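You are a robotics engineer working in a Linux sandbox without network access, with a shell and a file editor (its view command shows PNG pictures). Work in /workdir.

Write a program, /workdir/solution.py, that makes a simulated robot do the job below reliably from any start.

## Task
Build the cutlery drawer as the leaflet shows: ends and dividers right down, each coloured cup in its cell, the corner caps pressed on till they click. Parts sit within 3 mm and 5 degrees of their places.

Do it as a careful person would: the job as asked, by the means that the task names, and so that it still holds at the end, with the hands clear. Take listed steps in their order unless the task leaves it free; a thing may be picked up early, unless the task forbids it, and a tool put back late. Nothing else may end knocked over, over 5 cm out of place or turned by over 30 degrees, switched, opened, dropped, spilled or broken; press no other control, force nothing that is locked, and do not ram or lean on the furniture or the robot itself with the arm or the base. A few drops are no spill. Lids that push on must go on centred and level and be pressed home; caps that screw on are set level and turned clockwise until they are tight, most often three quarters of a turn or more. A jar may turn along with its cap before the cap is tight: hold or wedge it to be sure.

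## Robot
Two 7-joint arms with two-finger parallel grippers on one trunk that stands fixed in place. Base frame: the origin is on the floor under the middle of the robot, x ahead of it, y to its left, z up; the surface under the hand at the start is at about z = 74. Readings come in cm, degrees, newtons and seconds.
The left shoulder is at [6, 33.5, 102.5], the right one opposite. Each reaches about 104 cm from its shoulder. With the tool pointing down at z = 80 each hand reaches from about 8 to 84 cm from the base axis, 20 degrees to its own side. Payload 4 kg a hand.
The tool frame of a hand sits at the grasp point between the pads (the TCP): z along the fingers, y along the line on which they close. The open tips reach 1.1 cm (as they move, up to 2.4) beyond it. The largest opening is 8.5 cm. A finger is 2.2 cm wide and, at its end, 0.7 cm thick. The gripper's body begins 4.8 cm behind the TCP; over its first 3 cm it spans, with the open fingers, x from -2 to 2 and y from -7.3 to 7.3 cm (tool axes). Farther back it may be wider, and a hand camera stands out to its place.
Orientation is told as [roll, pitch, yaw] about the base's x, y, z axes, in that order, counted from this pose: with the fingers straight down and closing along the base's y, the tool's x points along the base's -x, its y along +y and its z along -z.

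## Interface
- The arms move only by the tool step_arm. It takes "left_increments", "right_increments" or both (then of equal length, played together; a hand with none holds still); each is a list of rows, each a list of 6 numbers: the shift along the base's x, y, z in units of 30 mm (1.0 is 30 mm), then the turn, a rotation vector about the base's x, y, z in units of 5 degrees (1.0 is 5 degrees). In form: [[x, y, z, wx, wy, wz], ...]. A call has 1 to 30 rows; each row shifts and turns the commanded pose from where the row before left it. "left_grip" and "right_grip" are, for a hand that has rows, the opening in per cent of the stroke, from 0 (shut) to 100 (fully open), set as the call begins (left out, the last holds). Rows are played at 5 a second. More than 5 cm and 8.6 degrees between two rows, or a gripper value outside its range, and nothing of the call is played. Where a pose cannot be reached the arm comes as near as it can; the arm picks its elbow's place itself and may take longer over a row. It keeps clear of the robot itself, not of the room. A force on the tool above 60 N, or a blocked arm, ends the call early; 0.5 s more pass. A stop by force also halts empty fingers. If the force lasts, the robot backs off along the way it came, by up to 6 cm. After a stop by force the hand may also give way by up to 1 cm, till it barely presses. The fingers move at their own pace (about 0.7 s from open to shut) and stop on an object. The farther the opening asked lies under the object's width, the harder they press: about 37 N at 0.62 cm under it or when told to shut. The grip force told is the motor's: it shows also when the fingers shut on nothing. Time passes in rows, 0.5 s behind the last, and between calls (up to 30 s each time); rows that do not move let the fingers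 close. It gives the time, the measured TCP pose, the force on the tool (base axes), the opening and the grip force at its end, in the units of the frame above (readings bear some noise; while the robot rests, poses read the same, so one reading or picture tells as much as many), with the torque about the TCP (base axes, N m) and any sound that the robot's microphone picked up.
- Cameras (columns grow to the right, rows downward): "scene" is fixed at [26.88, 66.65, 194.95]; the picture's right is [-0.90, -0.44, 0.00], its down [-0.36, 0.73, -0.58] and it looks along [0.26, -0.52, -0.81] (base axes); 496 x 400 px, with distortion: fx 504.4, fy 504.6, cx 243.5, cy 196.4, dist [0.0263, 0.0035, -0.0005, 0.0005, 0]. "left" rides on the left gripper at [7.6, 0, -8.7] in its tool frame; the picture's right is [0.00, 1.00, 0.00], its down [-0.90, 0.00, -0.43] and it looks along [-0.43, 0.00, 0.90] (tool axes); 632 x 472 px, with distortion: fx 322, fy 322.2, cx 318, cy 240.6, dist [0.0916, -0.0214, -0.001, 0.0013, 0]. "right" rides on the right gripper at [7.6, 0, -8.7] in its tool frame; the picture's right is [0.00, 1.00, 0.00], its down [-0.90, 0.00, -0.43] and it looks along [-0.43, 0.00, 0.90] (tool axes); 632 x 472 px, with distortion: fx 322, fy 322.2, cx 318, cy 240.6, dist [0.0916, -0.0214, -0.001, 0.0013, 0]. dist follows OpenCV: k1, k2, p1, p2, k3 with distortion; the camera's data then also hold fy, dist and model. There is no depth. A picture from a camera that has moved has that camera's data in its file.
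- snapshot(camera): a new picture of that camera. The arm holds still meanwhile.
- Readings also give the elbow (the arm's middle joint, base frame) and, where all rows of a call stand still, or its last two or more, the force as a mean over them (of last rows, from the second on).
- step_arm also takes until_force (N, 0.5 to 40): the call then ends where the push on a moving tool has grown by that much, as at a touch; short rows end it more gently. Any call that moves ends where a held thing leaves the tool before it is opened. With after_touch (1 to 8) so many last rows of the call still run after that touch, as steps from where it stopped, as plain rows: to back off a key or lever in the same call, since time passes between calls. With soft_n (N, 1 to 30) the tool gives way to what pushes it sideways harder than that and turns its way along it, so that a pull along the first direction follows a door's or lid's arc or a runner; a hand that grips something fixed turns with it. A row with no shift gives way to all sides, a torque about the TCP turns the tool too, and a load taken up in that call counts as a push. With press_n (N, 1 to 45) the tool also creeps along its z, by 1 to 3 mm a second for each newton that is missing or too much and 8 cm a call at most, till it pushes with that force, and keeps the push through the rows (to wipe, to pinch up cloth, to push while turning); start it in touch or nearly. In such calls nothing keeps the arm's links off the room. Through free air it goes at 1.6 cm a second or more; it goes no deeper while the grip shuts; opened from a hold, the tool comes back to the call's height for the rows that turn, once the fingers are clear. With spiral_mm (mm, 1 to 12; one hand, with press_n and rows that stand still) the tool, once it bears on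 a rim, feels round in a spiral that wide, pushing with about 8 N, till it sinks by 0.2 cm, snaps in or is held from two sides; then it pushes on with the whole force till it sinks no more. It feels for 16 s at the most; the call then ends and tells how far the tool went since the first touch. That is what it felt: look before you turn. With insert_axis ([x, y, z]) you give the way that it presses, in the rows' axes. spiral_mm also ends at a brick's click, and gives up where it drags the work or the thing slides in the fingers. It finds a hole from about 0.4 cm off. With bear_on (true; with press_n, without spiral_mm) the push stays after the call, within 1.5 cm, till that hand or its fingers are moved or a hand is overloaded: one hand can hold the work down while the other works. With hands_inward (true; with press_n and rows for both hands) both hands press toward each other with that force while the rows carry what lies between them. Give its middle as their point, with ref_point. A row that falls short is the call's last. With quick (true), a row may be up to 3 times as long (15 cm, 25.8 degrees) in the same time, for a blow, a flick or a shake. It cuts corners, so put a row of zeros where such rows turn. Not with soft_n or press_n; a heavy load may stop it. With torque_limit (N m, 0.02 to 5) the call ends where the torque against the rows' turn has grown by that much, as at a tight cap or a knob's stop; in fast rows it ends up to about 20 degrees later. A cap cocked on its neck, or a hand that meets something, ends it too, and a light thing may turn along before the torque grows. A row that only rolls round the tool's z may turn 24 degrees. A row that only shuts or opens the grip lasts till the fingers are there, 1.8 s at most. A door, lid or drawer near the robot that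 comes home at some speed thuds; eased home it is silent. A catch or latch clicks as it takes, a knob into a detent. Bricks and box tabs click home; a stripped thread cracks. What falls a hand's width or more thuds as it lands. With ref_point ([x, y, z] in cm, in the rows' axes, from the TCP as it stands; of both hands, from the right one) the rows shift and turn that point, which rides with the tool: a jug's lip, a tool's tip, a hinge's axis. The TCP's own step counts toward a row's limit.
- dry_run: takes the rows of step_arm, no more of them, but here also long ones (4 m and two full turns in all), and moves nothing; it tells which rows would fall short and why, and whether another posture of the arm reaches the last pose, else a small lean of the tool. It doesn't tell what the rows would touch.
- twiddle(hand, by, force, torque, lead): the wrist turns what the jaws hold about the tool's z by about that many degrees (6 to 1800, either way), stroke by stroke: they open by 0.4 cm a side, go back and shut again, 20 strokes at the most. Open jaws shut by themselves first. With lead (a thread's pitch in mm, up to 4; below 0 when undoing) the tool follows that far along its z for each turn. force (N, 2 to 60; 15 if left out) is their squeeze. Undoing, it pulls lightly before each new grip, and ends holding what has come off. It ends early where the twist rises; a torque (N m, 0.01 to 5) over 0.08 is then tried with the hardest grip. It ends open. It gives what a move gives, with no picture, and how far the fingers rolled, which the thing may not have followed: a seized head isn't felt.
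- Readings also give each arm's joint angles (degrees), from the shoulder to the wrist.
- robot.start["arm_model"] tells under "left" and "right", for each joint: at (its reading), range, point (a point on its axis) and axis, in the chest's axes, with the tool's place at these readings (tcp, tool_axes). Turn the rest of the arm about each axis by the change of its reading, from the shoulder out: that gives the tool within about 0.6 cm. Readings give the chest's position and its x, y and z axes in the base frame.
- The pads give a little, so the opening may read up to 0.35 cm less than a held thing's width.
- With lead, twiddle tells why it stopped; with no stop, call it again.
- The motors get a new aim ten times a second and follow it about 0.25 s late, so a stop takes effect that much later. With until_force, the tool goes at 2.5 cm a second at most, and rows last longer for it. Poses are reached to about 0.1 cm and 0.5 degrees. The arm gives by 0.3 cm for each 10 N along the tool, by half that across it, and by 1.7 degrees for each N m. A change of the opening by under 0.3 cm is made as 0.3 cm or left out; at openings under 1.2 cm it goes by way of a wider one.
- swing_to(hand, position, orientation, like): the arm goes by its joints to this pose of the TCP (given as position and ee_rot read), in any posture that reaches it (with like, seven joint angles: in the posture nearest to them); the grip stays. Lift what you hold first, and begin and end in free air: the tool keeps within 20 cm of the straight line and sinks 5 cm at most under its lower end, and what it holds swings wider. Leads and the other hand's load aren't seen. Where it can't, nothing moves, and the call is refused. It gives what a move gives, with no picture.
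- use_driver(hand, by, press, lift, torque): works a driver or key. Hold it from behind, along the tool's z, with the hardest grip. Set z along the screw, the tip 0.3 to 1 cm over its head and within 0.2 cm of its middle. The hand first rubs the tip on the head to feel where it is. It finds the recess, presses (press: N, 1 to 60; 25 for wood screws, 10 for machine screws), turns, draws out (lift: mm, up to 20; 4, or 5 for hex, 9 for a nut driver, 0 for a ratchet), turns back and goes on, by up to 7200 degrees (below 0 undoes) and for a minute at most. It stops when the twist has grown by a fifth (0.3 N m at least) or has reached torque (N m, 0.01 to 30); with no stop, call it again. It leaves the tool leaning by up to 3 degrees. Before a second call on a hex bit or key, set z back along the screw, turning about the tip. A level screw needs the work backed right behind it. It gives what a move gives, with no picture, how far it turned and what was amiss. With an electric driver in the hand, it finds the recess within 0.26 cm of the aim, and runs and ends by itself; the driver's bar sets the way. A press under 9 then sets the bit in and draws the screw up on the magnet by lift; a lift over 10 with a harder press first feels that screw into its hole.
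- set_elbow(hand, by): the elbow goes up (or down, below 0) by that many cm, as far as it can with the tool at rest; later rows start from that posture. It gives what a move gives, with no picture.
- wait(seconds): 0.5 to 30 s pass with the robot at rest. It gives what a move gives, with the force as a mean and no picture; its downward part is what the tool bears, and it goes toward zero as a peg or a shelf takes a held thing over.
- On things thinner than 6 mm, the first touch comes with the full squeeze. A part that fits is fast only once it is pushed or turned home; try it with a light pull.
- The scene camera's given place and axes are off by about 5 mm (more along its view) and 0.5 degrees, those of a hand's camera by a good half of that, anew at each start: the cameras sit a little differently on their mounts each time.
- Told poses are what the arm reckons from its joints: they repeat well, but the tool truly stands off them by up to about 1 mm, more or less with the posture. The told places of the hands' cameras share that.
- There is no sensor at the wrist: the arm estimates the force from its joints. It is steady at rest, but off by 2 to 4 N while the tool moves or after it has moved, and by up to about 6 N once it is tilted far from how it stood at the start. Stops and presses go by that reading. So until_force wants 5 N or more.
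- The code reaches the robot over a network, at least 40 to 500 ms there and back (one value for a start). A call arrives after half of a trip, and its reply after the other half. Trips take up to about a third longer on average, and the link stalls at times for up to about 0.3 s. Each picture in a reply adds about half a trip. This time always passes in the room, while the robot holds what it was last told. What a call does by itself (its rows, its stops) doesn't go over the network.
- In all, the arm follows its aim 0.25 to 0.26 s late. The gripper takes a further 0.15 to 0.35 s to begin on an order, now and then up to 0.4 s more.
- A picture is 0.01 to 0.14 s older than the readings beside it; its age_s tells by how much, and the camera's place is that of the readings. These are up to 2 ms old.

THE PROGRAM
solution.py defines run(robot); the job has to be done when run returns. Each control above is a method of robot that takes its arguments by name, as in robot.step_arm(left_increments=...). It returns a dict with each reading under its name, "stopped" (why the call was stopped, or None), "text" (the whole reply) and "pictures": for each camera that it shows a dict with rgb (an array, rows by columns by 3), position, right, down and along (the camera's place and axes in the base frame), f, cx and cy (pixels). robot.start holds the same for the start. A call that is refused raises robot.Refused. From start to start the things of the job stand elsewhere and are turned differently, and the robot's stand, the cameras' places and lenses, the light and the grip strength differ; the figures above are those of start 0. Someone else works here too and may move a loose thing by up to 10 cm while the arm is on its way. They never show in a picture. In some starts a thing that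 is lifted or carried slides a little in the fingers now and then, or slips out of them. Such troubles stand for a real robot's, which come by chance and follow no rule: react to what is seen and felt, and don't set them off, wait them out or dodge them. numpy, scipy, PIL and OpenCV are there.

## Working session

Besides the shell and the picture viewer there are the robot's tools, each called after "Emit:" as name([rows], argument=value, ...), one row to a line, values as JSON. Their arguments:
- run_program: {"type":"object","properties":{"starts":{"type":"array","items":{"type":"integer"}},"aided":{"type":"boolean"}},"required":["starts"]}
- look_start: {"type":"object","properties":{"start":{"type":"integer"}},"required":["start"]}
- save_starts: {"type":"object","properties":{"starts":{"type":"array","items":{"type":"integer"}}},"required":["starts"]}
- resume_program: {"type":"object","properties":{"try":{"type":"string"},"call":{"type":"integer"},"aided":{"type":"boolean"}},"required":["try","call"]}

Start 0 reads:
clock: 0.0
left_position: [52.57, 13.78, 99.51]
left_ee_rot: [0.1, 0.0, 0.0]
left_contact_force: [0.0, 0.0, 0.0]
left_moment: [0.0, 0.0, 0.0]
left_width: 8.51
left_grip_force: 0.1
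left_joint angles: [1.4, 33.5, -36.7, 76.7, 19.9, 76.2, 141.8]
left_elbow: [28.9, 33.1, 137.79]
right_position: [48.44, -32.96, 102.4]
right_ee_rot: [0.2, -0.1, -0.2]
right_contact_force: [0.0, 0.0, 0.0]
right_moment: [0.0, 0.0, 0.0]
right_width: 8.51
right_grip_force: 0.1
right_joint angles: [-42.2, 31.7, -68.0, 88.7, 29.5, 79.7, 151.7]
right_elbow: [21.41, -48.2, 138.6]
chest position: [-0.0, 0.0, 102.48]
chest axes: [[1.0, 0.0, 0.0], [0.0, 1.0, 0.0], [0.0, 0.0, 1.0]]
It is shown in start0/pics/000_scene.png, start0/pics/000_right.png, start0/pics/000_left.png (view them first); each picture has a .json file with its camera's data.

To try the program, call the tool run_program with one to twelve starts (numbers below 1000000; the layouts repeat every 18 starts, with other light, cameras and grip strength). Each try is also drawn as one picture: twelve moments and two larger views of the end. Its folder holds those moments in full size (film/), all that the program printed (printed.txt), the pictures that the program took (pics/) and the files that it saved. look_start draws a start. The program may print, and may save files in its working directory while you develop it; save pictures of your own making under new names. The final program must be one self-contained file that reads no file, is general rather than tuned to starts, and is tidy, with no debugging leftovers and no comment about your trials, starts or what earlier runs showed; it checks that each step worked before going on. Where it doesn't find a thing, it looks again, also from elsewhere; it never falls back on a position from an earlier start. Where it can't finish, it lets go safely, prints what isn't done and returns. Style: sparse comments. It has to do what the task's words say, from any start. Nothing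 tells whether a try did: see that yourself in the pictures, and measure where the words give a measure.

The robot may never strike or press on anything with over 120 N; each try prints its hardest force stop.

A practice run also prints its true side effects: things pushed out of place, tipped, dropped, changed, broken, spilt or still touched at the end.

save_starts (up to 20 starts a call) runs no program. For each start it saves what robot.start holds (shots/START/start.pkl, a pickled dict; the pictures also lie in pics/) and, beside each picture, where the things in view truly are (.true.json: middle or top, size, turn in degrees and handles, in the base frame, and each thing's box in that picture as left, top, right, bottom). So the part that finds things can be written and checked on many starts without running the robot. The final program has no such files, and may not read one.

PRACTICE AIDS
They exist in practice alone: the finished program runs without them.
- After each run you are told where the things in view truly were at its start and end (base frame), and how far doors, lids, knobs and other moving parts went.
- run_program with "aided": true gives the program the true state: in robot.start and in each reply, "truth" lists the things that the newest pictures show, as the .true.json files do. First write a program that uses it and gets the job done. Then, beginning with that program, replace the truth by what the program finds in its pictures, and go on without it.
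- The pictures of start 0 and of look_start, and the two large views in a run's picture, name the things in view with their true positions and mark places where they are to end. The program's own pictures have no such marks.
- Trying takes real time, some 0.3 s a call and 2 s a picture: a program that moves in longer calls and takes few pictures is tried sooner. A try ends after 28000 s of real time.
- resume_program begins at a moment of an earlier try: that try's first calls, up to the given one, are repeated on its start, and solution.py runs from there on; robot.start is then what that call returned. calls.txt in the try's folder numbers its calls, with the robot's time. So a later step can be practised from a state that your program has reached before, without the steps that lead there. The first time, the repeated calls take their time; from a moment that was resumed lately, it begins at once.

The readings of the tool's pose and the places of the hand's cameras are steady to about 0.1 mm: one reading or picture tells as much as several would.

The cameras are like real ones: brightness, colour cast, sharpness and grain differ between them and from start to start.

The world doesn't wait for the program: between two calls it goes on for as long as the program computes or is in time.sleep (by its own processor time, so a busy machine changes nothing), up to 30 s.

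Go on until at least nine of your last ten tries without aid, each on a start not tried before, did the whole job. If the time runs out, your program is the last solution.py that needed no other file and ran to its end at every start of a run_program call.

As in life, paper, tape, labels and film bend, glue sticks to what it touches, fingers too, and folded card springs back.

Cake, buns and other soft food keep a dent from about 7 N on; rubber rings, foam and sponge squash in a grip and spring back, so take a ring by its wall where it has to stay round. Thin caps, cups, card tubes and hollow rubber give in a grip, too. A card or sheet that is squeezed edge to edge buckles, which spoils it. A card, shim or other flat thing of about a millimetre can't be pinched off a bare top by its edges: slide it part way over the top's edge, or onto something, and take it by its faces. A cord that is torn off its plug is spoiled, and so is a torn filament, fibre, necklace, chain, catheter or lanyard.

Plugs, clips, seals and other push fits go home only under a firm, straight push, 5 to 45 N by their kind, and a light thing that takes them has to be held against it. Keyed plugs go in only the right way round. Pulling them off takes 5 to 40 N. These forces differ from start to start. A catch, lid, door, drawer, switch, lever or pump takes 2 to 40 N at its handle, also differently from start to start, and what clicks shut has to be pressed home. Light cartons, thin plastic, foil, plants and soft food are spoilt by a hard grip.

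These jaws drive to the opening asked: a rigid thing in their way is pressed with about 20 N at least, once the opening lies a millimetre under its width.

```bash
cd /workdir; ls -laR . | head -60; cat start0/pics/*.json; nproc; free -g; python3 -V
```

```text
.:
total 16
drwxr-xr-x  4 agent agent 4096 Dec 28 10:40 .
drwxr-xr-x 22 root  root  4096 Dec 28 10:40 ..
drwxr-xr-x  2 agent agent 4096 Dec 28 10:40 pics
drwxr-xr-x  3 agent agent 4096 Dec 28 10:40 start0

./pics:
total 8
drwxr-xr-x 2 agent agent 4096 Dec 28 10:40 .
drwxr-xr-x 4 agent agent 4096 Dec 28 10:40 ..

./start0:
total 12
drwxr-xr-x 3 agent agent 4096 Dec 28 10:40 .
drwxr-xr-x 4 agent agent 4096 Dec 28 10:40 ..
drwxr-xr-x 2 agent agent 4096 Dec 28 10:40 pics

./start0/pics:
total 1080
drwxr-xr-x 2 agent agent   4096 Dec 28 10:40 .
drwxr-xr-x 3 agent agent   4096 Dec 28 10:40 ..
-rw-r--r-- 1 agent agent    271 Jan  1  1970 000_left.json
-rw-r--r-- 1 agent agent 352358 Jan  1  1970 000_left.png
-rw-r--r-- 1 agent agent    269 Jan  1  1970 000_right.json
-rw-r--r-- 1 agent agent 401082 Jan  1  1970 000_right.png
-rw-r--r-- 1 agent agent    274 Jan  1  1970 000_scene.json
-rw-r--r-- 1 agent agent 324857 Jan  1  1970 000_scene.png
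{"position": [44.86, 13.76, 108.13], "right": [-0.0001, 1.0, 0.002], "down": [0.9026, -0.0007, 0.4305], "along": [0.4305, 0.0019, -0.9026], "f": 322.0, "cx": 318.0, "cy": 240.6, "fy": 322.2, "dist": [0.0916, -0.0214, -0.001, 0.0013, 0], "model": "radial", "age_s": 0.114}{"position": [40.8, -33.01, 110.99], "right": [0.0025, 1.0, 0.0038], "down": [0.902, -0.0039, 0.4316], "along": [0.4316, 0.0024, -0.902], "f": 322.0, "cx": 318.0, "cy": 240.6, "fy": 322.2, "dist": [0.0916, -0.0214, -0.001, 0.0013, 0], "model": "radial", "age_s": 0.098}{"position": [26.88, 66.65, 194.95], "right": [-0.8977, -0.4406, 0.0], "down": [-0.358, 0.7294, -0.5829], "along": [0.2568, -0.5233, -0.8125], "f": 504.4, "cx": 243.5, "cy": 196.4, "fy": 504.6, "dist": [0.0263, 0.0035, -0.0005, 0.0005, 0], "model": "radial", "age_s": 0.102}2
               total        used        free      shared  buff/cache   available
Mem:               3           0           3           0           0           3
Swap:              0           0           0
Python 3.13.15
```

View /workdir/start0/pics/000_scene.png

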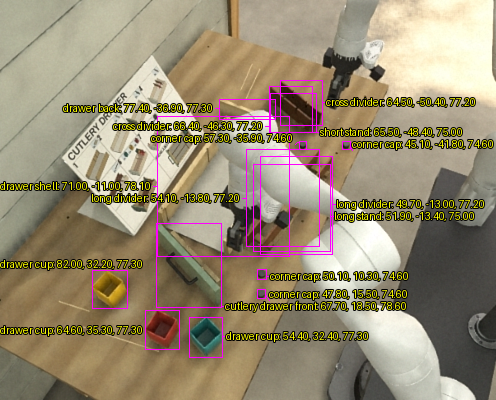

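View /workdir/start0/pics/000_left.png

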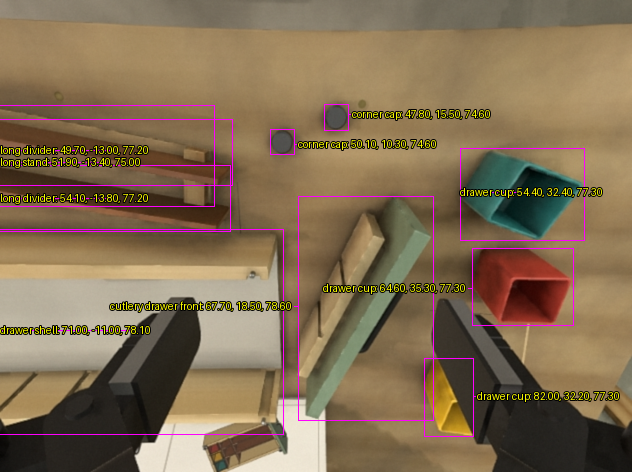

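View /workdir/start0/pics/000_right.png

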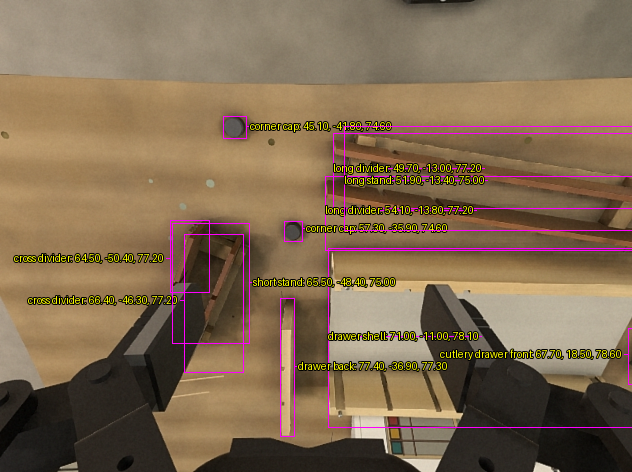

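Emit:
save_starts(starts=[0,1,2,3,4,5,6,7,8,9,10,11,12,13,14,15,16,17])

```text
shots/0: start.pkl, pics/000_scene.true.json, pics/000_right.true.json, pics/000_left.true.json
shots/1: start.pkl, pics/000_scene.true.json, pics/000_right.true.json, pics/000_left.true.json
shots/2: start.pkl, pics/000_scene.true.json, pics/000_right.true.json, pics/000_left.true.json
shots/3: start.pkl, pics/000_scene.true.json, pics/000_right.true.json, pics/000_left.true.json
shots/4: start.pkl, pics/000_scene.true.json, pics/000_right.true.json, pics/000_left.true.json
shots/5: start.pkl, pics/000_scene.true.json, pics/000_right.true.json, pics/000_left.true.json
shots/6: start.pkl, pics/000_scene.true.json, pics/000_right.true.json, pics/000_left.true.json
shots/7: start.pkl, pics/000_scene.true.json, pics/000_right.true.json, pics/000_left.true.json
shots/8: start.pkl, pics/000_scene.true.json, pics/000_right.true.json, pics/000_left.true.json
shots/9: start.pkl, pics/000_scene.true.json, pics/000_right.true.json, pics/000_left.true.json
shots/10: start.pkl, pics/000_scene.true.json, pics/000_right.true.json, pics/000_left.true.json
shots/11: start.pkl, pics/000_scene.true.json, pics/000_right.true.json, pics/000_left.true.json
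shots/12: start.pkl, pics/000_scene.true.json, pics/000_right.true.json, pics/000_left.true.json
shots/13: start.pkl, pics/000_scene.true.json, pics/000_right.true.json, pics/000_left.true.json
shots/14: start.pkl, pics/000_scene.true.json, pics/000_right.true.json, pics/000_left.true.json
shots/15: start.pkl, pics/000_scene.true.json, pics/000_right.true.json, pics/000_left.true.json
shots/16: start.pkl, pics/000_scene.true.json, pics/000_right.true.json, pics/000_left.true.json
shots/17: start.pkl, pics/000_scene.true.json, pics/000_right.true.json, pics/000_left.true.json
```

```bash
cd /workdir; ls -R shots/0; cat shots/0/pics/000_scene.true.json; echo; python3 -c "
import pickle
s=pickle.load(open('shots/0/start.pkl','rb'))
for k,v in s.items():
    if k=='pictures':
        for c,p in v.items(): print(c,{a:(b if a!='rgb' else b.shape) for a,b in p.items()})
    else: print(k,':',v)
"; pip list 2>/dev/null
```

```text
shots/0:
pics
start.pkl

shots/0/pics:
000_left.json
000_left.png
000_left.true.json
000_right.json
000_right.png
000_right.true.json
000_scene.json
000_scene.png
000_scene.true.json
{"time_s": 0.0, "things": [{"name": "drawer shell", "centre": [71.0, -11.0, 78.1], "size": [40.0, 21.6, 8.2], "yaw": -90.0, "tilt": 0, "foot_top_z": [74.0, 82.2], "box": [157, 116, 289, 256]}, {"name": "drawer back", "centre": [77.4, -36.9, 77.3], "size": [1.2, 19.3, 6.7], "yaw": -92.0, "tilt": 0, "foot_top_z": [74.0, 80.7], "box": [219, 99, 275, 119]}, {"name": "cutlery drawer front", "centre": [67.7, 18.5, 78.6], "size": [7.0, 24.6, 9.2], "yaw": -112.0, "tilt": 0, "foot_top_z": [74.0, 83.2], "box": [156, 223, 221, 307]}, {"name": "cross divider", "centre": [66.4, -46.3, 77.2], "size": [19.3, 0.6, 5.5], "yaw": -25.0, "tilt": 0, "foot_top_z": [74.5, 80.0], "box": [269, 86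, 312, 132]}, {"name": "long divider", "centre": [49.7, -13.0, 77.2], "size": [36.7, 0.6, 5.5], "yaw": -100.0, "tilt": 0, "foot_top_z": [74.5, 80.0], "box": [260, 156, 332, 254]}, {"name": "cross divider", "centre": [64.5, -50.4, 77.2], "size": [19.3, 0.6, 5.5], "yaw": -25.0, "tilt": 0, "foot_top_z": [74.5, 80.0], "box": [280, 80, 322, 125]}, {"name": "long divider", "centre": [54.1, -13.8, 77.2], "size": [36.7, 0.6, 5.5], "yaw": -100.0, "tilt": 0, "foot_top_z": [74.5, 80.0], "box": [246, 149, 319, 246]}, {"name": "drawer cup", "centre": [64.6, 35.3, 77.3], "size": [5.6, 5.6, 6.6], "yaw": -90.0, "tilt": 0, "foot_top_z": [74.0, 80.6], "box": [145, 310, 179, 349]}, {"name": "drawer cup", "centre": [82.0, 32.2, 77.3], "size": [5.6, 5.6, 6.6], "yaw": -98.0, "tilt": 0, "foot_top_z": [74.0, 80.6], "box": [92, 270, 127, 308]}, {"name": "drawer cup", "centre": [54.4, 32.4, 77.3], "size": [5.6, 5.6, 6.6], "yaw": -111.0, "tilt": 0, "foot_top_z": [74.0, 80.6], "box": [189, 317, 222, 357]}, {"name": "corner cap", "centre": [47.8, 15.5, 74.6], "size": [2.1, 2.1, 1.3], "yaw": 176.0, "tilt": 0, "foot_top_z": [74.0, 75.3], "box": [257, 289, 265, 298]}, {"name": "corner cap", "centre": [50.1, 10.3, 74.6], "size": [2.1, 2.1, 1.3], "yaw": 159.0, "tilt": 0, "foot_top_z": [74.0, 75.3], "box": [257, 269, 266, 279]}, {"name": "corner cap", "centre": [57.3, -35.9, 74.6], "size": [2.1, 2.1, 1.3], "yaw": 12.0, "tilt": 0, "foot_top_z": [74.0, 75.3], "box": [299, 141, 306, 149]}, {"name": "corner cap", "centre": [45.1, -41.8, 74.6], "size": [2.1, 2.1, 1.3], "yaw": 98.0, "tilt": 0, "foot_top_z": [74.0, 75.3], "box": [342, 141, 350, 149]}, {"name": "long stand", "centre": [51.9, -13.4, 75.0], "size": [32.4, 7.2, 2.0], "yaw": -100.0, "tilt": 0, "foot_top_z": [74.0, 76.0], "box": [253, 164, 330, 251]},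 {"name": "short stand", "centre": [65.5, -48.4, 75.0], "size": [16.4, 7.2, 2.0], "yaw": -25.0, "tilt": 0, "foot_top_z": [74.0, 76.0], "box": [270, 93, 316, 132]}]}
stopped : None
text : clock: 0.0
left_position: [52.57, 13.78, 99.51]
left_ee_rot: [0.1, 0.0, 0.0]
left_contact_force: [0.0, 0.0, 0.0]
left_moment: [0.0, 0.0, 0.0]
left_width: 8.51
left_grip_force: 0.1
left_joint angles: [1.4, 33.5, -36.7, 76.7, 19.9, 76.2, 141.8]
left_elbow: [28.9, 33.1, 137.79]
right_position: [48.44, -32.96, 102.4]
right_ee_rot: [0.2, -0.1, -0.2]
right_contact_force: [0.0, 0.0, 0.0]
right_moment: [0.0, 0.0, 0.0]
right_width: 8.51
right_grip_force: 0.1
right_joint angles: [-42.2, 31.7, -68.0, 88.7, 29.5, 79.7, 151.7]
right_elbow: [21.41, -48.2, 138.6]
chest position: [-0.0, 0.0, 102.48]
chest axes: [[1.0, 0.0, 0.0], [0.0, 1.0, 0.0], [0.0, 0.0, 1.0]]
clock : 0.0
left_position : [52.57, 13.78, 99.51]
left_ee_rot : [0.1, 0.0, 0.0]
left_contact_force : [0.0, 0.0, 0.0]
left_moment : [0.0, 0.0, 0.0]
left_width : 8.51
left_grip_force : 0.1
left_joint angles : [1.4, 33.5, -36.7, 76.7, 19.9, 76.2, 141.8]
left_elbow : [28.9, 33.1, 137.79]
right_position : [48.44, -32.96, 102.4]
right_ee_rot : [0.2, -0.1, -0.2]
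right_contact_force : [0.0, 0.0, 0.0]
right_moment : [0.0, 0.0, 0.0]
right_width : 8.51
right_grip_force : 0.1
right_joint angles : [-42.2, 31.7, -68.0, 88.7, 29.5, 79.7, 151.7]
right_elbow : [21.41, -48.2, 138.6]
chest position : [-0.0, 0.0, 102.48]
chest axes : [[1.0, 0.0, 0.0], [0.0, 1.0, 0.0], [0.0, 0.0, 1.0]]
scene {'position': array([ 26.88,  66.65, 194.95]), 'right': array([-0.8977, -0.4406,  0.    ]), 'down': array([-0.358 ,  0.7294, -0.5829]), 'along': array([ 0.2568, -0.5233, -0.8125]), 'f': 504.4, 'cx': 243.5, 'cy': 196.4, 'fy': 504.6, 'dist': array([ 0.0263,  0.0035, -0.0005,  0.0005,  0.    ]), 'model': 'radial', 'age_s': 0.102, 'rgb': (400, 496, 3)}
right {'position': array([ 40.8 , -33.01, 110.99]), 'right': array([0.0025, 1.    , 0.0038]), 'down': array([ 0.902 , -0.0039,  0.4316]), 'along': array([ 0.4316,  0.0024, -0.902 ]), 'f': 322.0, 'cx': 318.0, 'cy': 240.6, 'fy': 322.2, 'dist': array([ 0.0916, -0.0214, -0.001 ,  0.0013,  0.    ]), 'model': 'radial', 'age_s': 0.098, 'rgb': (472, 632, 3)}
left {'position': array([ 44.86,  13.76, 108.13]), 'right': array([-1.e-04,  1.e+00,  2.e-03]), 'down': array([ 9.026e-01, -7.000e-04,  4.305e-01]), 'along': array([ 0.4305,  0.0019, -0.9026]), 'f': 322.0, 'cx': 318.0, 'cy': 240.6, 'fy': 322.2, 'dist': array([ 0.0916, -0.0214, -0.001 ,  0.0013,  0.    ]), 'model': 'radial', 'age_s': 0.114, 'rgb': (472, 632, 3)}
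arm_model : {'left': {'at': [1.38, 33.5, -36.66, 76.71, 19.9, 76.22, 141.83], 'range': [[-175.0, 175.0], [-126.0, 126.0], [-175.0, 175.0], [2.0, 145.0], [-175.0, 175.0], [-117.0, 117.0], [-175.0, 175.0]], 'point': [[6.0, 33.0, -12.84], [6.01, 33.54, 0.0], [17.64, 33.89, 17.54], [28.92, 33.11, 35.3], [44.5, 20.11, 30.52], [52.58, 13.74, 27.98], [52.56, 13.75, 11.24]], 'axis': [[0.0, 0.0, -1.0], [0.0242, 0.9997, 0.0], [0.5518, -0.0133, 0.8339], [0.5172, 0.7899, -0.3296], [0.7636, -0.5998, -0.2393], [0.6179, 0.7863, 0.0009], [-0.0002, 0.0014, -1.0]], 'slides': [False, False, False, False, False, False, False], 'tcp': [52.56, 13.77, -2.97], 'tool_axes': [[-1.0, -0.0001, 0.0002], [-0.0001, 1.0, 0.0014], [-0.0002, 0.0014, -1.0]]}, 'right': {'at': [-42.22, 31.68, -68.01, 88.68, 29.49, 79.67, 151.71], 'range': [[-175.0, 175.0], [-126.0, 126.0], [-175.0, 175.0], [2.0, 145.0], [-175.0, 175.0], [-117.0, 117.0], [-175.0, 175.0]], 'point': [[6.0, -33.0, -12.84], [5.64, -33.4, 0.0], [13.39, -41.29, 17.9], [21.36, -48.2, 36.12], [39.24, -38.01, 32.74], [48.42, -33.07, 30.87], [48.43, -33.0, 14.12]], 'axis': [[0.0, 0.0, 1.0], [0.6719, 0.7406, 0.0], [-0.3889, 0.3528, -0.851], [-0.3329, 0.8075, 0.4869], [-0.8678, -0.4644, 0.1769], [-0.4714, 0.8819, 0.0027], [-0.0009, -0.0035, 1.0]], 'slides': [False, False, False, False, False, False, False], 'tcp': [48.44, -32.95, -0.08], 'tool_axes': [[-1.0, 0.0028, -0.0009], [0.0028, 1.0, 0.0035], [0.0009, 0.0035, -1.0]]}}
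```

Emit:
look_start(start=1)

```text
clock: 0.0
left_position: [48.36, 24.8, 99.93]
left_ee_rot: [0.0, 0.0, 0.0]
left_contact_force: [0.0, 0.0, 0.0]
left_moment: [0.0, 0.0, 0.0]
left_width: 8.51
left_grip_force: 0.1
left_joint angles: [-9.8, 21.9, -29.2, 91.2, 11.2, 69.8, 158.5]
left_elbow: [21.09, 36.21, 141.59]
right_position: [49.96, -21.49, 102.36]
right_ee_rot: [0.0, -0.1, 0.0]
right_contact_force: [0.0, 0.0, 0.0]
right_moment: [0.0, 0.0, 0.0]
right_width: 8.51
right_grip_force: 0.1
right_joint angles: [-20.4, 31.8, -58.2, 83.2, 27.0, 79.8, 141.4]
right_elbow: [26.0, -41.3, 138.49]
chest position: [0.02, 0.0, 102.47]
chest axes: [[1.0, 0.0, 0.0], [0.0, 1.0, 0.0], [0.0, 0.0, 1.0]]
pictures: runs/002_start1/pics/000_scene.png, runs/002_start1/pics/000_right.png, runs/002_start1/pics/000_left.png
```

```bash
cd /workdir; python3 -c "
import pickle, numpy as np, cv2
from PIL import Image
ims=[]
for i in range(18):
    s=pickle.load(open(f'shots/{i}/start.pkl','rb'))
    im=s['scene']['rgb'].copy()
    cv2.putText(im,str(i),(5,25),0,1,(255,0,0),2)
    ims.append(im)
for k in range(2):
    rows=[np.hstack(ims[k*9+r*3:k*9+r*3+3]) for r in range(3)]
    Image.fromarray(np.vstack(rows)).save(f'pics/scenes{k}.png')
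"; python3 -c "
import json
for i in range(18):
    t=json.load(open(f'shots/{i}/pics/000_scene.true.json'))['things']
    print('---',i)
    for a in t: print('  ',a['name'],a['centre'],a['size'],a['yaw'], {k:v for k,v in a.items() if k not in ('name','centre','size','yaw','box','tilt','foot_top_z')})
"
```

```text
--- 0
   drawer shell [71.0, -11.0, 78.1] [40.0, 21.6, 8.2] -90.0 {}
   drawer back [77.4, -36.9, 77.3] [1.2, 19.3, 6.7] -92.0 {}
   cutlery drawer front [67.7, 18.5, 78.6] [7.0, 24.6, 9.2] -112.0 {}
   cross divider [66.4, -46.3, 77.2] [19.3, 0.6, 5.5] -25.0 {}
   long divider [49.7, -13.0, 77.2] [36.7, 0.6, 5.5] -100.0 {}
   cross divider [64.5, -50.4, 77.2] [19.3, 0.6, 5.5] -25.0 {}
   long divider [54.1, -13.8, 77.2] [36.7, 0.6, 5.5] -100.0 {}
   drawer cup [64.6, 35.3, 77.3] [5.6, 5.6, 6.6] -90.0 {}
   drawer cup [82.0, 32.2, 77.3] [5.6, 5.6, 6.6] -98.0 {}
   drawer cup [54.4, 32.4, 77.3] [5.6, 5.6, 6.6] -111.0 {}
   corner cap [47.8, 15.5, 74.6] [2.1, 2.1, 1.3] 176.0 {}
   corner cap [50.1, 10.3, 74.6] [2.1, 2.1, 1.3] 159.0 {}
   corner cap [57.3, -35.9, 74.6] [2.1, 2.1, 1.3] 12.0 {}
   corner cap [45.1, -41.8, 74.6] [2.1, 2.1, 1.3] 98.0 {}
   long stand [51.9, -13.4, 75.0] [32.4, 7.2, 2.0] -100.0 {}
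   short stand [65.5, -48.4, 75.0] [16.4, 7.2, 2.0] -25.0 {}
--- 1
   drawer shell [65.5, -2.0, 78.1] [40.0, 21.6, 8.2] -85.0 {}
   drawer back [63.0, -25.5, 77.3] [1.2, 19.3, 6.7] -90.0 {}
   cutlery drawer front [65.1, 29.1, 78.6] [7.0, 24.6, 9.2] -104.0 {}
   cross divider [66.8, -33.2, 77.2] [19.3, 0.6, 5.5] -27.0 {}
   long divider [42.1, 8.0, 77.2] [36.7, 0.6, 5.5] -98.0 {}
   cross divider [64.8, -37.2, 77.2] [19.3, 0.6, 5.5] -27.0 {}
   long divider [46.6, 7.3, 77.2] [36.7, 0.6, 5.5] -98.0 {}
   drawer cup [62.9, 45.5, 77.3] [5.6, 5.6, 6.6] 87.0 {}
   drawer cup [76.6, 41.2, 77.3] [5.6, 5.6, 6.6] -85.0 {}
   drawer cup [49.1, 45.8, 77.3] [5.6, 5.6, 6.6] 88.0 {}
   corner cap [55.3, 43.0, 74.6] [2.1, 2.1, 1.3] -141.0 {}
   corner cap [42.8, 30.6, 74.6] [2.1, 2.1, 1.3] -2.0 {}
   corner cap [40.9, -18.5, 74.6] [2.1, 2.1, 1.3] -166.0 {}
   corner cap [45.7, -30.5, 74.6] [2.1, 2.1, 1.3] -28.0 {}
   long stand [44.3, 7.6, 75.0] [32.4, 7.2, 2.0] -98.0 {}
   short stand [65.8, -35.2, 75.0] [16.4, 7.2, 2.0] -27.0 {}
--- 2
   drawer shell [60.2, -8.2, 78.1] [40.0, 21.6, 8.2] -106.0 {}
   drawer back [65.4, -35.1, 77.3] [1.2, 19.3, 6.7] -81.0 {}
   cutlery drawer front [53.8, 21.1, 78.6] [7.0, 24.6, 9.2] -82.0 {}
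   cross divider [62.2, -45.1, 77.2] [19.3, 0.6, 5.5] 8.0 {}
   long divider [34.9, -12.0, 77.2] [36.7, 0.6, 5.5] -91.0 {}
   cross divider [62.8, -49.5, 77.2] [19.3, 0.6, 5.5] 8.0 {}
   long divider [39.4, -12.1, 77.2] [36.7, 0.6, 5.5] -91.0 {}
   drawer cup [54.8, 37.7, 77.3] [5.6, 5.6, 6.6] -61.0 {}
   drawer cup [80.6, 21.3, 77.3] [5.6, 5.6, 6.6] 152.0 {}
   drawer cup [39.3, 36.7, 77.3] [5.6, 5.6, 6.6] 90.0 {}
   corner cap [37.3, 20.9, 74.6] [2.1, 2.1, 1.3] 54.0 {}
   corner cap [35.5, 12.2, 74.6] [2.1, 2.1, 1.3] -118.0 {}
   corner cap [50.2, -40.2, 74.6] [2.1, 2.1, 1.3] -77.0 {}
   corner cap [38.8, -51.3, 74.6] [2.1, 2.1, 1.3] -78.0 {}
   long stand [37.2, -12.0, 75.0] [32.4, 7.2, 2.0] -91.0 {}
   short stand [62.5, -47.3, 75.0] [16.4, 7.2, 2.0] 8.0 {}
--- 3
   drawer shell [62.3, -11.9, 78.1] [40.0, 21.6, 8.2] 78.0 {}
   drawer back [58.0, -35.5, 77.3] [1.2, 19.3, 6.7] -90.0 {}
   cutlery drawer front [60.9, 21.9, 78.6] [7.0, 24.6, 9.2] -85.0 {}
   cross divider [61.7, -44.2, 77.2] [19.3, 0.6, 5.5] 33.0 {}
   long divider [37.8, -9.7, 77.2] [36.7, 0.6, 5.5] -89.0 {}
   cross divider [64.1, -47.9, 77.2] [19.3, 0.6, 5.5] 33.0 {}
   long divider [42.3, -9.6, 77.2] [36.7, 0.6, 5.5] -89.0 {}
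   drawer cup [60.1, 31.8, 77.3] [5.6, 5.6, 6.6] -93.0 {}
   drawer cup [82.7, 31.7, 77.3] [5.6, 5.6, 6.6] 141.0 {}
   drawer cup [45.0, 38.1, 77.3] [5.6, 5.6, 6.6] 21.0 {}
   corner cap [36.6, 25.9, 74.6] [2.1, 2.1, 1.3] -119.0 {}
   corner cap [59.1, 13.8, 74.6] [2.1, 2.1, 1.3] 84.0 {}
   corner cap [50.4, -43.9, 74.6] [2.1, 2.1, 1.3] 48.0 {}
   corner cap [35.7, -34.4, 74.6] [2.1, 2.1, 1.3] -23.0 {}
   short stand [62.9, -46.0, 75.0] [16.4, 7.2, 2.0] 33.0 {}
   long stand [40.1, -9.7, 75.0] [32.4, 7.2, 2.0] -89.0 {}
--- 4
   drawer shell [61.2, -15.0, 78.1] [40.0, 21.6, 8.2] 79.0 {}
   drawer back [61.8, -42.8, 77.3] [1.2, 19.3, 6.7] -92.0 {}
   cutlery drawer front [60.1, 14.1, 78.6] [7.0, 24.6, 9.2] -97.0 {}
   cross divider [57.7, -50.6, 77.2] [19.3, 0.6, 5.5] 14.0 {}
   long divider [35.3, -17.5, 77.2] [36.7, 0.6, 5.5] -91.0 {}
   cross divider [58.8, -55.0, 77.2] [19.3, 0.6, 5.5] 14.0 {}
   long divider [39.8, -17.6, 77.2] [36.7, 0.6, 5.5] -91.0 {}
   drawer cup [55.6, 26.5, 77.3] [5.6, 5.6, 6.6] -21.0 {}
   drawer cup [74.6, 29.9, 77.3] [5.6, 5.6, 6.6] -129.0 {}
   drawer cup [41.8, 21.8, 77.3] [5.6, 5.6, 6.6] -101.0 {}
   corner cap [39.6, 13.8, 74.6] [2.1, 2.1, 1.3] -29.0 {}
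   corner cap [33.4, 4.0, 74.6] [2.1, 2.1, 1.3] 59.0 {}
   corner cap [45.4, -40.6, 74.6] [2.1, 2.1, 1.3] -69.0 {}
   corner cap [36.8, -42.2, 74.6] [2.1, 2.1, 1.3] 135.0 {}
   long stand [37.5, -17.5, 75.0] [32.4, 7.2, 2.0] -91.0 {}
   short stand [58.2, -52.8, 75.0] [16.4, 7.2, 2.0] 14.0 {}
--- 5
   drawer shell [51.9, -4.3, 78.1] [40.0, 21.6, 8.2] 87.0 {}
   drawer back [53.8, -28.4, 77.3] [1.2, 19.3, 6.7] -93.0 {}
   cutlery drawer front [62.7, 25.9, 78.6] [7.0, 24.6, 9.2] -89.0 {}
   cross divider [60.1, -35.7, 77.2] [19.3, 0.6, 5.5] 11.0 {}
   long divider [30.5, -10.7, 77.2] [36.7, 0.6, 5.5] -87.0 {}
   cross divider [61.0, -40.1, 77.2] [19.3, 0.6, 5.5] 11.0 {}
   long divider [35.0, -10.4, 77.2] [36.7, 0.6, 5.5] -87.0 {}
   drawer cup [43.5, 27.4, 77.3] [5.6, 5.6, 6.6] -83.0 {}
   drawer cup [71.0, 39.4, 77.3] [5.6, 5.6, 6.6] 180.0 {}
   drawer cup [41.9, 37.3, 77.3] [5.6, 5.6, 6.6] -159.0 {}
   corner cap [31.4, 31.3, 74.6] [2.1, 2.1, 1.3] -89.0 {}
   corner cap [31.2, 19.3, 74.6] [2.1, 2.1, 1.3] -110.0 {}
   corner cap [38.8, -40.1, 74.6] [2.1, 2.1, 1.3] 100.0 {}
   corner cap [43.6, -54.8, 74.6] [2.1, 2.1, 1.3] -60.0 {}
   short stand [60.5, -37.9, 75.0] [16.4, 7.2, 2.0] 11.0 {}
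   long stand [32.7, -10.6, 75.0] [32.4, 7.2, 2.0] -87.0 {}
--- 6
   drawer shell [68.0, 4.1, 78.1] [40.0, 21.6, 8.2] -90.0 {}
   drawer back [69.0, -23.0, 77.3] [1.2, 19.3, 6.7] -78.0 {}
   cutlery drawer front [74.5, 30.8, 78.6] [7.0, 24.6, 9.2] 88.0 {}
   cross divider [60.9, -33.5, 77.2] [19.3, 0.6, 5.5] -5.0 {}
   long divider [47.7, -7.3, 77.2] [36.7, 0.6, 5.5] -91.0 {}
   cross divider [60.5, -37.9, 77.2] [19.3, 0.6, 5.5] -5.0 {}
   long divider [52.2, -7.4, 77.2] [36.7, 0.6, 5.5] -91.0 {}
   drawer cup [64.0, 40.5, 77.3] [5.6, 5.6, 6.6] 156.0 {}
   drawer cup [80.9, 41.3, 77.3] [5.6, 5.6, 6.6] -137.0 {}
   drawer cup [51.7, 38.8, 77.3] [5.6, 5.6, 6.6] -169.0 {}
   corner cap [45.3, 33.3, 74.6] [2.1, 2.1, 1.3] -23.0 {}
   corner cap [57.6, 31.2, 74.6] [2.1, 2.1, 1.3] 51.0 {}
   corner cap [43.3, -27.5, 74.6] [2.1, 2.1, 1.3] 171.0 {}
   corner cap [46.9, -32.8, 74.6] [2.1, 2.1, 1.3] 178.0 {}
   short stand [60.7, -35.7, 75.0] [16.4, 7.2, 2.0] -5.0 {}
   long stand [49.9, -7.4, 75.0] [32.4, 7.2, 2.0] -91.0 {}
--- 7
   drawer shell [57.3, -0.1, 78.1] [40.0, 21.6, 8.2] -103.0 {}
   drawer back [63.7, -27.2, 77.3] [1.2, 19.3, 6.7] -101.0 {}
   cutlery drawer front [46.9, 33.9, 78.6] [7.0, 24.6, 9.2] -90.0 {}
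   cross divider [64.3, -33.9, 77.2] [19.3, 0.6, 5.5] 8.0 {}
   long divider [33.8, -7.2, 77.2] [36.7, 0.6, 5.5] -86.0 {}
   cross divider [65.0, -38.4, 77.2] [19.3, 0.6, 5.5] 8.0 {}
   long divider [38.3, -6.9, 77.2] [36.7, 0.6, 5.5] -86.0 {}
   drawer cup [55.5, 43.1, 77.3] [5.6, 5.6, 6.6] -102.0 {}
   drawer cup [77.9, 39.3, 77.3] [5.6, 5.6, 6.6] -10.0 {}
   drawer cup [36.0, 47.9, 77.3] [5.6, 5.6, 6.6] 94.0 {}
   corner cap [30.0, 20.8, 74.6] [2.1, 2.1, 1.3] 134.0 {}
   corner cap [43.5, 26.2, 74.6] [2.1, 2.1, 1.3] -106.0 {}
   corner cap [28.0, -18.9, 74.6] [2.1, 2.1, 1.3] -137.0 {}
   corner cap [36.6, -31.6, 74.6] [2.1, 2.1, 1.3] 127.0 {}
   long stand [36.0, -7.1, 75.0] [32.4, 7.2, 2.0] -86.0 {}
   short stand [64.7, -36.2, 75.0] [16.4, 7.2, 2.0] 8.0 {}
--- 8
   drawer shell [57.1, -8.0, 78.1] [40.0, 21.6, 8.2] -92.0 {}
   drawer back [54.9, -33.3, 77.3] [1.2, 19.3, 6.7] -92.0 {}
   cutlery drawer front [56.1, 21.2, 78.6] [7.0, 24.6, 9.2] -104.0 {}
   cross divider [58.4, -38.4, 77.2] [19.3, 0.6, 5.5] -8.0 {}
   long divider [33.3, -5.5, 77.2] [36.7, 0.6, 5.5] -92.0 {}
   cross divider [57.8, -42.9, 77.2] [19.3, 0.6, 5.5] -8.0 {}
   long divider [37.8, -5.7, 77.2] [36.7, 0.6, 5.5] -92.0 {}
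   drawer cup [50.1, 44.7, 77.3] [5.6, 5.6, 6.6] 117.0 {}
   drawer cup [61.6, 33.1, 77.3] [5.6, 5.6, 6.6] -82.0 {}
   drawer cup [40.6, 33.9, 77.3] [5.6, 5.6, 6.6] -116.0 {}
   corner cap [40.4, 23.8, 74.6] [2.1, 2.1, 1.3] -152.0 {}
   corner cap [30.2, 19.7, 74.6] [2.1, 2.1, 1.3] 170.0 {}
   corner cap [34.1, -34.6, 74.6] [2.1, 2.1, 1.3] 43.0 {}
   corner cap [41.6, -43.6, 74.6] [2.1, 2.1, 1.3] -22.0 {}
   long stand [35.6, -5.6, 75.0] [32.4, 7.2, 2.0] -92.0 {}
   short stand [58.1, -40.7, 75.0] [16.4, 7.2, 2.0] -8.0 {}
--- 9
   drawer shell [71.9, -1.2, 78.1] [40.0, 21.6, 8.2] 100.0 {}
   drawer back [72.0, -30.6, 77.3] [1.2, 19.3, 6.7] -72.0 {}
   cutlery drawer front [63.7, 26.1, 78.6] [7.0, 24.6, 9.2] -88.0 {}
   cross divider [70.8, -41.1, 77.2] [19.3, 0.6, 5.5] -6.0 {}
   long divider [49.0, -4.8, 77.2] [36.7, 0.6, 5.5] -87.0 {}
   cross divider [70.4, -45.6, 77.2] [19.3, 0.6, 5.5] -6.0 {}
   long divider [53.5, -4.5, 77.2] [36.7, 0.6, 5.5] -87.0 {}
   drawer cup [81.6, 33.1, 77.3] [5.6, 5.6, 6.6] 85.0 {}
   drawer cup [68.7, 46.3, 77.3] [5.6, 5.6, 6.6] 116.0 {}
   drawer cup [59.4, 38.8, 77.3] [5.6, 5.6, 6.6] 131.0 {}
   corner cap [49.1, 36.2, 74.6] [2.1, 2.1, 1.3] 80.0 {}
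   corner cap [53.2, 17.0, 74.6] [2.1, 2.1, 1.3] 74.0 {}
   corner cap [54.9, -38.6, 74.6] [2.1, 2.1, 1.3] -105.0 {}
   corner cap [46.8, -39.8, 74.6] [2.1, 2.1, 1.3] 24.0 {}
   long stand [51.2, -4.6, 75.0] [32.4, 7.2, 2.0] -87.0 {}
   short stand [70.6, -43.4, 75.0] [16.4, 7.2, 2.0] -6.0 {}
--- 10
   drawer shell [67.7, -1.8, 78.1] [40.0, 21.6, 8.2] 85.0 {}
   drawer back [70.0, -32.0, 77.3] [1.2, 19.3, 6.7] -98.0 {}
   cutlery drawer front [73.0, 26.4, 78.6] [7.0, 24.6, 9.2] 83.0 {}
   cross divider [65.3, -39.8, 77.2] [19.3, 0.6, 5.5] 3.0 {}
   long divider [45.6, -5.3, 77.2] [36.7, 0.6, 5.5] -94.0 {}
   cross divider [65.5, -44.3, 77.2] [19.3, 0.6, 5.5] 3.0 {}
   long divider [50.1, -5.6, 77.2] [36.7, 0.6, 5.5] -94.0 {}
   drawer cup [72.2, 36.2, 77.3] [5.6, 5.6, 6.6] -76.0 {}
   drawer cup [79.5, 49.1, 77.3] [5.6, 5.6, 6.6] 6.0 {}
   drawer cup [53.8, 37.5, 77.3] [5.6, 5.6, 6.6] -92.0 {}
   corner cap [46.8, 16.1, 74.6] [2.1, 2.1, 1.3] 4.0 {}
   corner cap [49.8, 20.3, 74.6] [2.1, 2.1, 1.3] 16.0 {}
   corner cap [53.5, -29.5, 74.6] [2.1, 2.1, 1.3] 146.0 {}
   corner cap [46.9, -26.9, 74.6] [2.1, 2.1, 1.3] 55.0 {}
   short stand [65.4, -42.1, 75.0] [16.4, 7.2, 2.0] 3.0 {}
   long stand [47.9, -5.4, 75.0] [32.4, 7.2, 2.0] -94.0 {}
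--- 11
   drawer shell [76.8, -1.5, 78.1] [40.0, 21.6, 8.2] -100.0 {}
   drawer back [77.1, -27.5, 77.3] [1.2, 19.3, 6.7] -92.0 {}
   cutlery drawer front [75.2, 30.3, 78.6] [7.0, 24.6, 9.2] -89.0 {}
   cross divider [70.1, -35.3, 77.2] [19.3, 0.6, 5.5] -27.0 {}
   long divider [50.7, -1.4, 77.2] [36.7, 0.6, 5.5] -95.0 {}
   cross divider [68.0, -39.3, 77.2] [19.3, 0.6, 5.5] -27.0 {}
   long divider [55.1, -1.8, 77.2] [36.7, 0.6, 5.5] -95.0 {}
   drawer cup [69.1, 46.1, 77.3] [5.6, 5.6, 6.6] -72.0 {}
   drawer cup [79.9, 41.3, 77.3] [5.6, 5.6, 6.6] -104.0 {}
   drawer cup [57.0, 39.3, 77.3] [5.6, 5.6, 6.6] 37.0 {}
   corner cap [50.8, 27.4, 74.6] [2.1, 2.1, 1.3] -22.0 {}
   corner cap [56.9, 28.0, 74.6] [2.1, 2.1, 1.3] 153.0 {}
   corner cap [53.8, -24.0, 74.6] [2.1, 2.1, 1.3] -8.0 {}
   corner cap [54.4, -42.3, 74.6] [2.1, 2.1, 1.3] 85.0 {}
   long stand [52.9, -1.6, 75.0] [32.4, 7.2, 2.0] -95.0 {}
   short stand [69.0, -37.3, 75.0] [16.4, 7.2, 2.0] -27.0 {}
--- 12
   drawer shell [67.8, -5.6, 78.1] [40.0, 21.6, 8.2] -79.0 {}
   drawer back [67.6, -31.0, 77.3] [1.2, 19.3, 6.7] -90.0 {}
   cutlery drawer front [59.8, 27.5, 78.6] [7.0, 24.6, 9.2] -85.0 {}
   cross divider [73.5, -38.5, 77.2] [19.3, 0.6, 5.5] 19.0 {}
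   long divider [45.3, 0.8, 77.2] [36.7, 0.6, 5.5] -91.0 {}
   cross divider [74.9, -42.8, 77.2] [19.3, 0.6, 5.5] 19.0 {}
   long divider [49.8, 0.7, 77.2] [36.7, 0.6, 5.5] -91.0 {}
   drawer cup [61.0, 36.5, 77.3] [5.6, 5.6, 6.6] -90.0 {}
   drawer cup [74.1, 45.4, 77.3] [5.6, 5.6, 6.6] -157.0 {}
   drawer cup [46.8, 38.8, 77.3] [5.6, 5.6, 6.6] 170.0 {}
   corner cap [41.4, 24.7, 74.6] [2.1, 2.1, 1.3] 52.0 {}
   corner cap [40.4, 18.6, 74.6] [2.1, 2.1, 1.3] -134.0 {}
   corner cap [54.4, -34.6, 74.6] [2.1, 2.1, 1.3] 11.0 {}
   corner cap [58.7, -37.8, 74.6] [2.1, 2.1, 1.3] 13.0 {}
   long stand [47.6, 0.8, 75.0] [32.4, 7.2, 2.0] -91.0 {}
   short stand [74.2, -40.7, 75.0] [16.4, 7.2, 2.0] 19.0 {}
--- 13
   drawer shell [65.6, -7.5, 78.1] [40.0, 21.6, 8.2] -93.0 {}
   drawer back [69.0, -31.3, 77.3] [1.2, 19.3, 6.7] -88.0 {}
   cutlery drawer front [69.4, 19.0, 78.6] [7.0, 24.6, 9.2] -93.0 {}
   cross divider [65.7, -40.7, 77.2] [19.3, 0.6, 5.5] 27.0 {}
   long divider [40.6, -2.6, 77.2] [36.7, 0.6, 5.5] -87.0 {}
   cross divider [67.8, -44.7, 77.2] [19.3, 0.6, 5.5] 27.0 {}
   long divider [45.1, -2.4, 77.2] [36.7, 0.6, 5.5] -87.0 {}
   drawer cup [59.9, 47.9, 77.3] [5.6, 5.6, 6.6] -48.0 {}
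   drawer cup [68.5, 37.7, 77.3] [5.6, 5.6, 6.6] -27.0 {}
   drawer cup [52.4, 34.1, 77.3] [5.6, 5.6, 6.6] 4.0 {}
   corner cap [51.9, 25.1, 74.6] [2.1, 2.1, 1.3] 141.0 {}
   corner cap [43.0, 26.8, 74.6] [2.1, 2.1, 1.3] 140.0 {}
   corner cap [42.4, -29.0, 74.6] [2.1, 2.1, 1.3] -134.0 {}
   corner cap [55.6, -32.7, 74.6] [2.1, 2.1, 1.3] 179.0 {}
   long stand [42.9, -2.5, 75.0] [32.4, 7.2, 2.0] -87.0 {}
   short stand [66.8, -42.7, 75.0] [16.4, 7.2, 2.0] 27.0 {}
--- 14
   drawer shell [68.2, 0.1, 78.1] [40.0, 21.6, 8.2] 97.0 {}
   drawer back [72.3, -29.2, 77.3] [1.2, 19.3, 6.7] -101.0 {}
   cutlery drawer front [76.0, 29.8, 78.6] [7.0, 24.6, 9.2] -87.0 {}
   cross divider [59.7, -40.1, 77.2] [19.3, 0.6, 5.5] -19.0 {}
   long divider [43.1, -10.2, 77.2] [36.7, 0.6, 5.5] -80.0 {}
   cross divider [58.3, -44.3, 77.2] [19.3, 0.6, 5.5] -19.0 {}
   long divider [47.5, -9.4, 77.2] [36.7, 0.6, 5.5] -80.0 {}
   drawer cup [57.0, 31.6, 77.3] [5.6, 5.6, 6.6] -46.0 {}
   drawer cup [71.6, 47.4, 77.3] [5.6, 5.6, 6.6] -134.0 {}
   drawer cup [52.1, 42.9, 77.3] [5.6, 5.6, 6.6] 97.0 {}
   corner cap [47.7, 27.4, 74.6] [2.1, 2.1, 1.3] -77.0 {}
   corner cap [43.8, 22.4, 74.6] [2.1, 2.1, 1.3] -153.0 {}
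   corner cap [58.7, -24.7, 74.6] [2.1, 2.1, 1.3] 144.0 {}
   corner cap [52.6, -31.5, 74.6] [2.1, 2.1, 1.3] -67.0 {}
   long stand [45.3, -9.8, 75.0] [32.4, 7.2, 2.0] -80.0 {}
   short stand [59.0, -42.2, 75.0] [16.4, 7.2, 2.0] -19.0 {}
--- 15
   drawer shell [73.2, -4.6, 78.1] [40.0, 21.6, 8.2] -94.0 {}
   drawer back [75.7, -31.3, 77.3] [1.2, 19.3, 6.7] -91.0 {}
   cutlery drawer front [75.9, 22.0, 78.6] [7.0, 24.6, 9.2] 92.0 {}
   cross divider [66.8, -39.7, 77.2] [19.3, 0.6, 5.5] -15.0 {}
   long divider [49.3, -6.2, 77.2] [36.7, 0.6, 5.5] -91.0 {}
   cross divider [65.6, -44.1, 77.2] [19.3, 0.6, 5.5] -15.0 {}
   long divider [53.8, -6.3, 77.2] [36.7, 0.6, 5.5] -91.0 {}
   drawer cup [72.4, 40.9, 77.3] [5.6, 5.6, 6.6] 38.0 {}
   drawer cup [89.9, 35.3, 77.3] [5.6, 5.6, 6.6] 154.0 {}
   drawer cup [55.5, 46.1, 77.3] [5.6, 5.6, 6.6] -122.0 {}
   corner cap [51.5, 39.1, 74.6] [2.1, 2.1, 1.3] -158.0 {}
   corner cap [55.5, 29.3, 74.6] [2.1, 2.1, 1.3] 65.0 {}
   corner cap [52.2, -27.7, 74.6] [2.1, 2.1, 1.3] 44.0 {}
   corner cap [58.8, -29.7, 74.6] [2.1, 2.1, 1.3] 108.0 {}
   short stand [66.2, -41.9, 75.0] [16.4, 7.2, 2.0] -15.0 {}
   long stand [51.5, -6.2, 75.0] [32.4, 7.2, 2.0] -91.0 {}
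--- 16
   drawer shell [67.2, -7.3, 78.1] [40.0, 21.6, 8.2] -86.0 {}
   drawer back [62.1, -31.7, 77.3] [1.2, 19.3, 6.7] -92.0 {}
   cutlery drawer front [64.2, 20.2, 78.6] [7.0, 24.6, 9.2] -96.0 {}
   cross divider [61.5, -37.9, 77.2] [19.3, 0.6, 5.5] -8.0 {}
   long divider [43.9, -9.3, 77.2] [36.7, 0.6, 5.5] -85.0 {}
   cross divider [60.9, -42.4, 77.2] [19.3, 0.6, 5.5] -8.0 {}
   long divider [48.4, -8.9, 77.2] [36.7, 0.6, 5.5] -85.0 {}
   drawer cup [49.9, 32.9, 77.3] [5.6, 5.6, 6.6] 64.0 {}
   drawer cup [78.9, 36.4, 77.3] [5.6, 5.6, 6.6] 31.0 {}
   drawer cup [46.5, 46.1, 77.3] [5.6, 5.6, 6.6] 120.0 {}
   corner cap [40.3, 27.0, 74.6] [2.1, 2.1, 1.3] 161.0 {}
   corner cap [44.0, 17.1, 74.6] [2.1, 2.1, 1.3] -145.0 {}
   corner cap [39.1, -32.9, 74.6] [2.1, 2.1, 1.3] -172.0 {}
   corner cap [45.8, -40.1, 74.6] [2.1, 2.1, 1.3] -77.0 {}
   long stand [46.2, -9.1, 75.0] [32.4, 7.2, 2.0] -85.0 {}
   short stand [61.2, -40.1, 75.0] [16.4, 7.2, 2.0] -8.0 {}
--- 17
   drawer shell [67.8, -16.3, 78.1] [40.0, 21.6, 8.2] -89.0 {}
   drawer back [65.3, -40.8, 77.3] [1.2, 19.3, 6.7] -88.0 {}
   cutlery drawer front [68.1, 13.3, 78.6] [7.0, 24.6, 9.2] 103.0 {}
   cross divider [67.0, -51.3, 77.2] [19.3, 0.6, 5.5] 34.0 {}
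   long divider [43.9, -17.5, 77.2] [36.7, 0.6, 5.5] -76.0 {}
   cross divider [69.5, -55.1, 77.2] [19.3, 0.6, 5.5] 34.0 {}
   long divider [48.2, -16.5, 77.2] [36.7, 0.6, 5.5] -76.0 {}
   drawer cup [62.0, 26.2, 77.3] [5.6, 5.6, 6.6] -93.0 {}
   drawer cup [85.8, 19.8, 77.3] [5.6, 5.6, 6.6] -95.0 {}
   drawer cup [46.1, 26.5, 77.3] [5.6, 5.6, 6.6] 70.0 {}
   corner cap [51.8, 8.8, 74.6] [2.1, 2.1, 1.3] 17.0 {}
   corner cap [40.1, 12.3, 74.6] [2.1, 2.1, 1.3] -133.0 {}
   corner cap [54.3, -44.7, 74.6] [2.1, 2.1, 1.3] 9.0 {}
   corner cap [47.4, -61.0, 74.6] [2.1, 2.1, 1.3] 126.0 {}
   long stand [46.0, -17.0, 75.0] [32.4, 7.2, 2.0] -76.0 {}
   short stand [68.2, -53.2, 75.0] [16.4, 7.2, 2.0] 34.0 {}Traceback (most recent call last):
  File "<string>", line 7, in <module>
    im=s['scene']['rgb'].copy()
       ~^^^^^^^^^
KeyError: 'scene'
```

View /workdir/pics/scenes0.png

```text
The path /workdir/pics/scenes0.png does not exist. Please provide a valid path.
```

View /workdir/pics/scenes1.png

```text
The path /workdir/pics/scenes1.png does not exist. Please provide a valid path.
```

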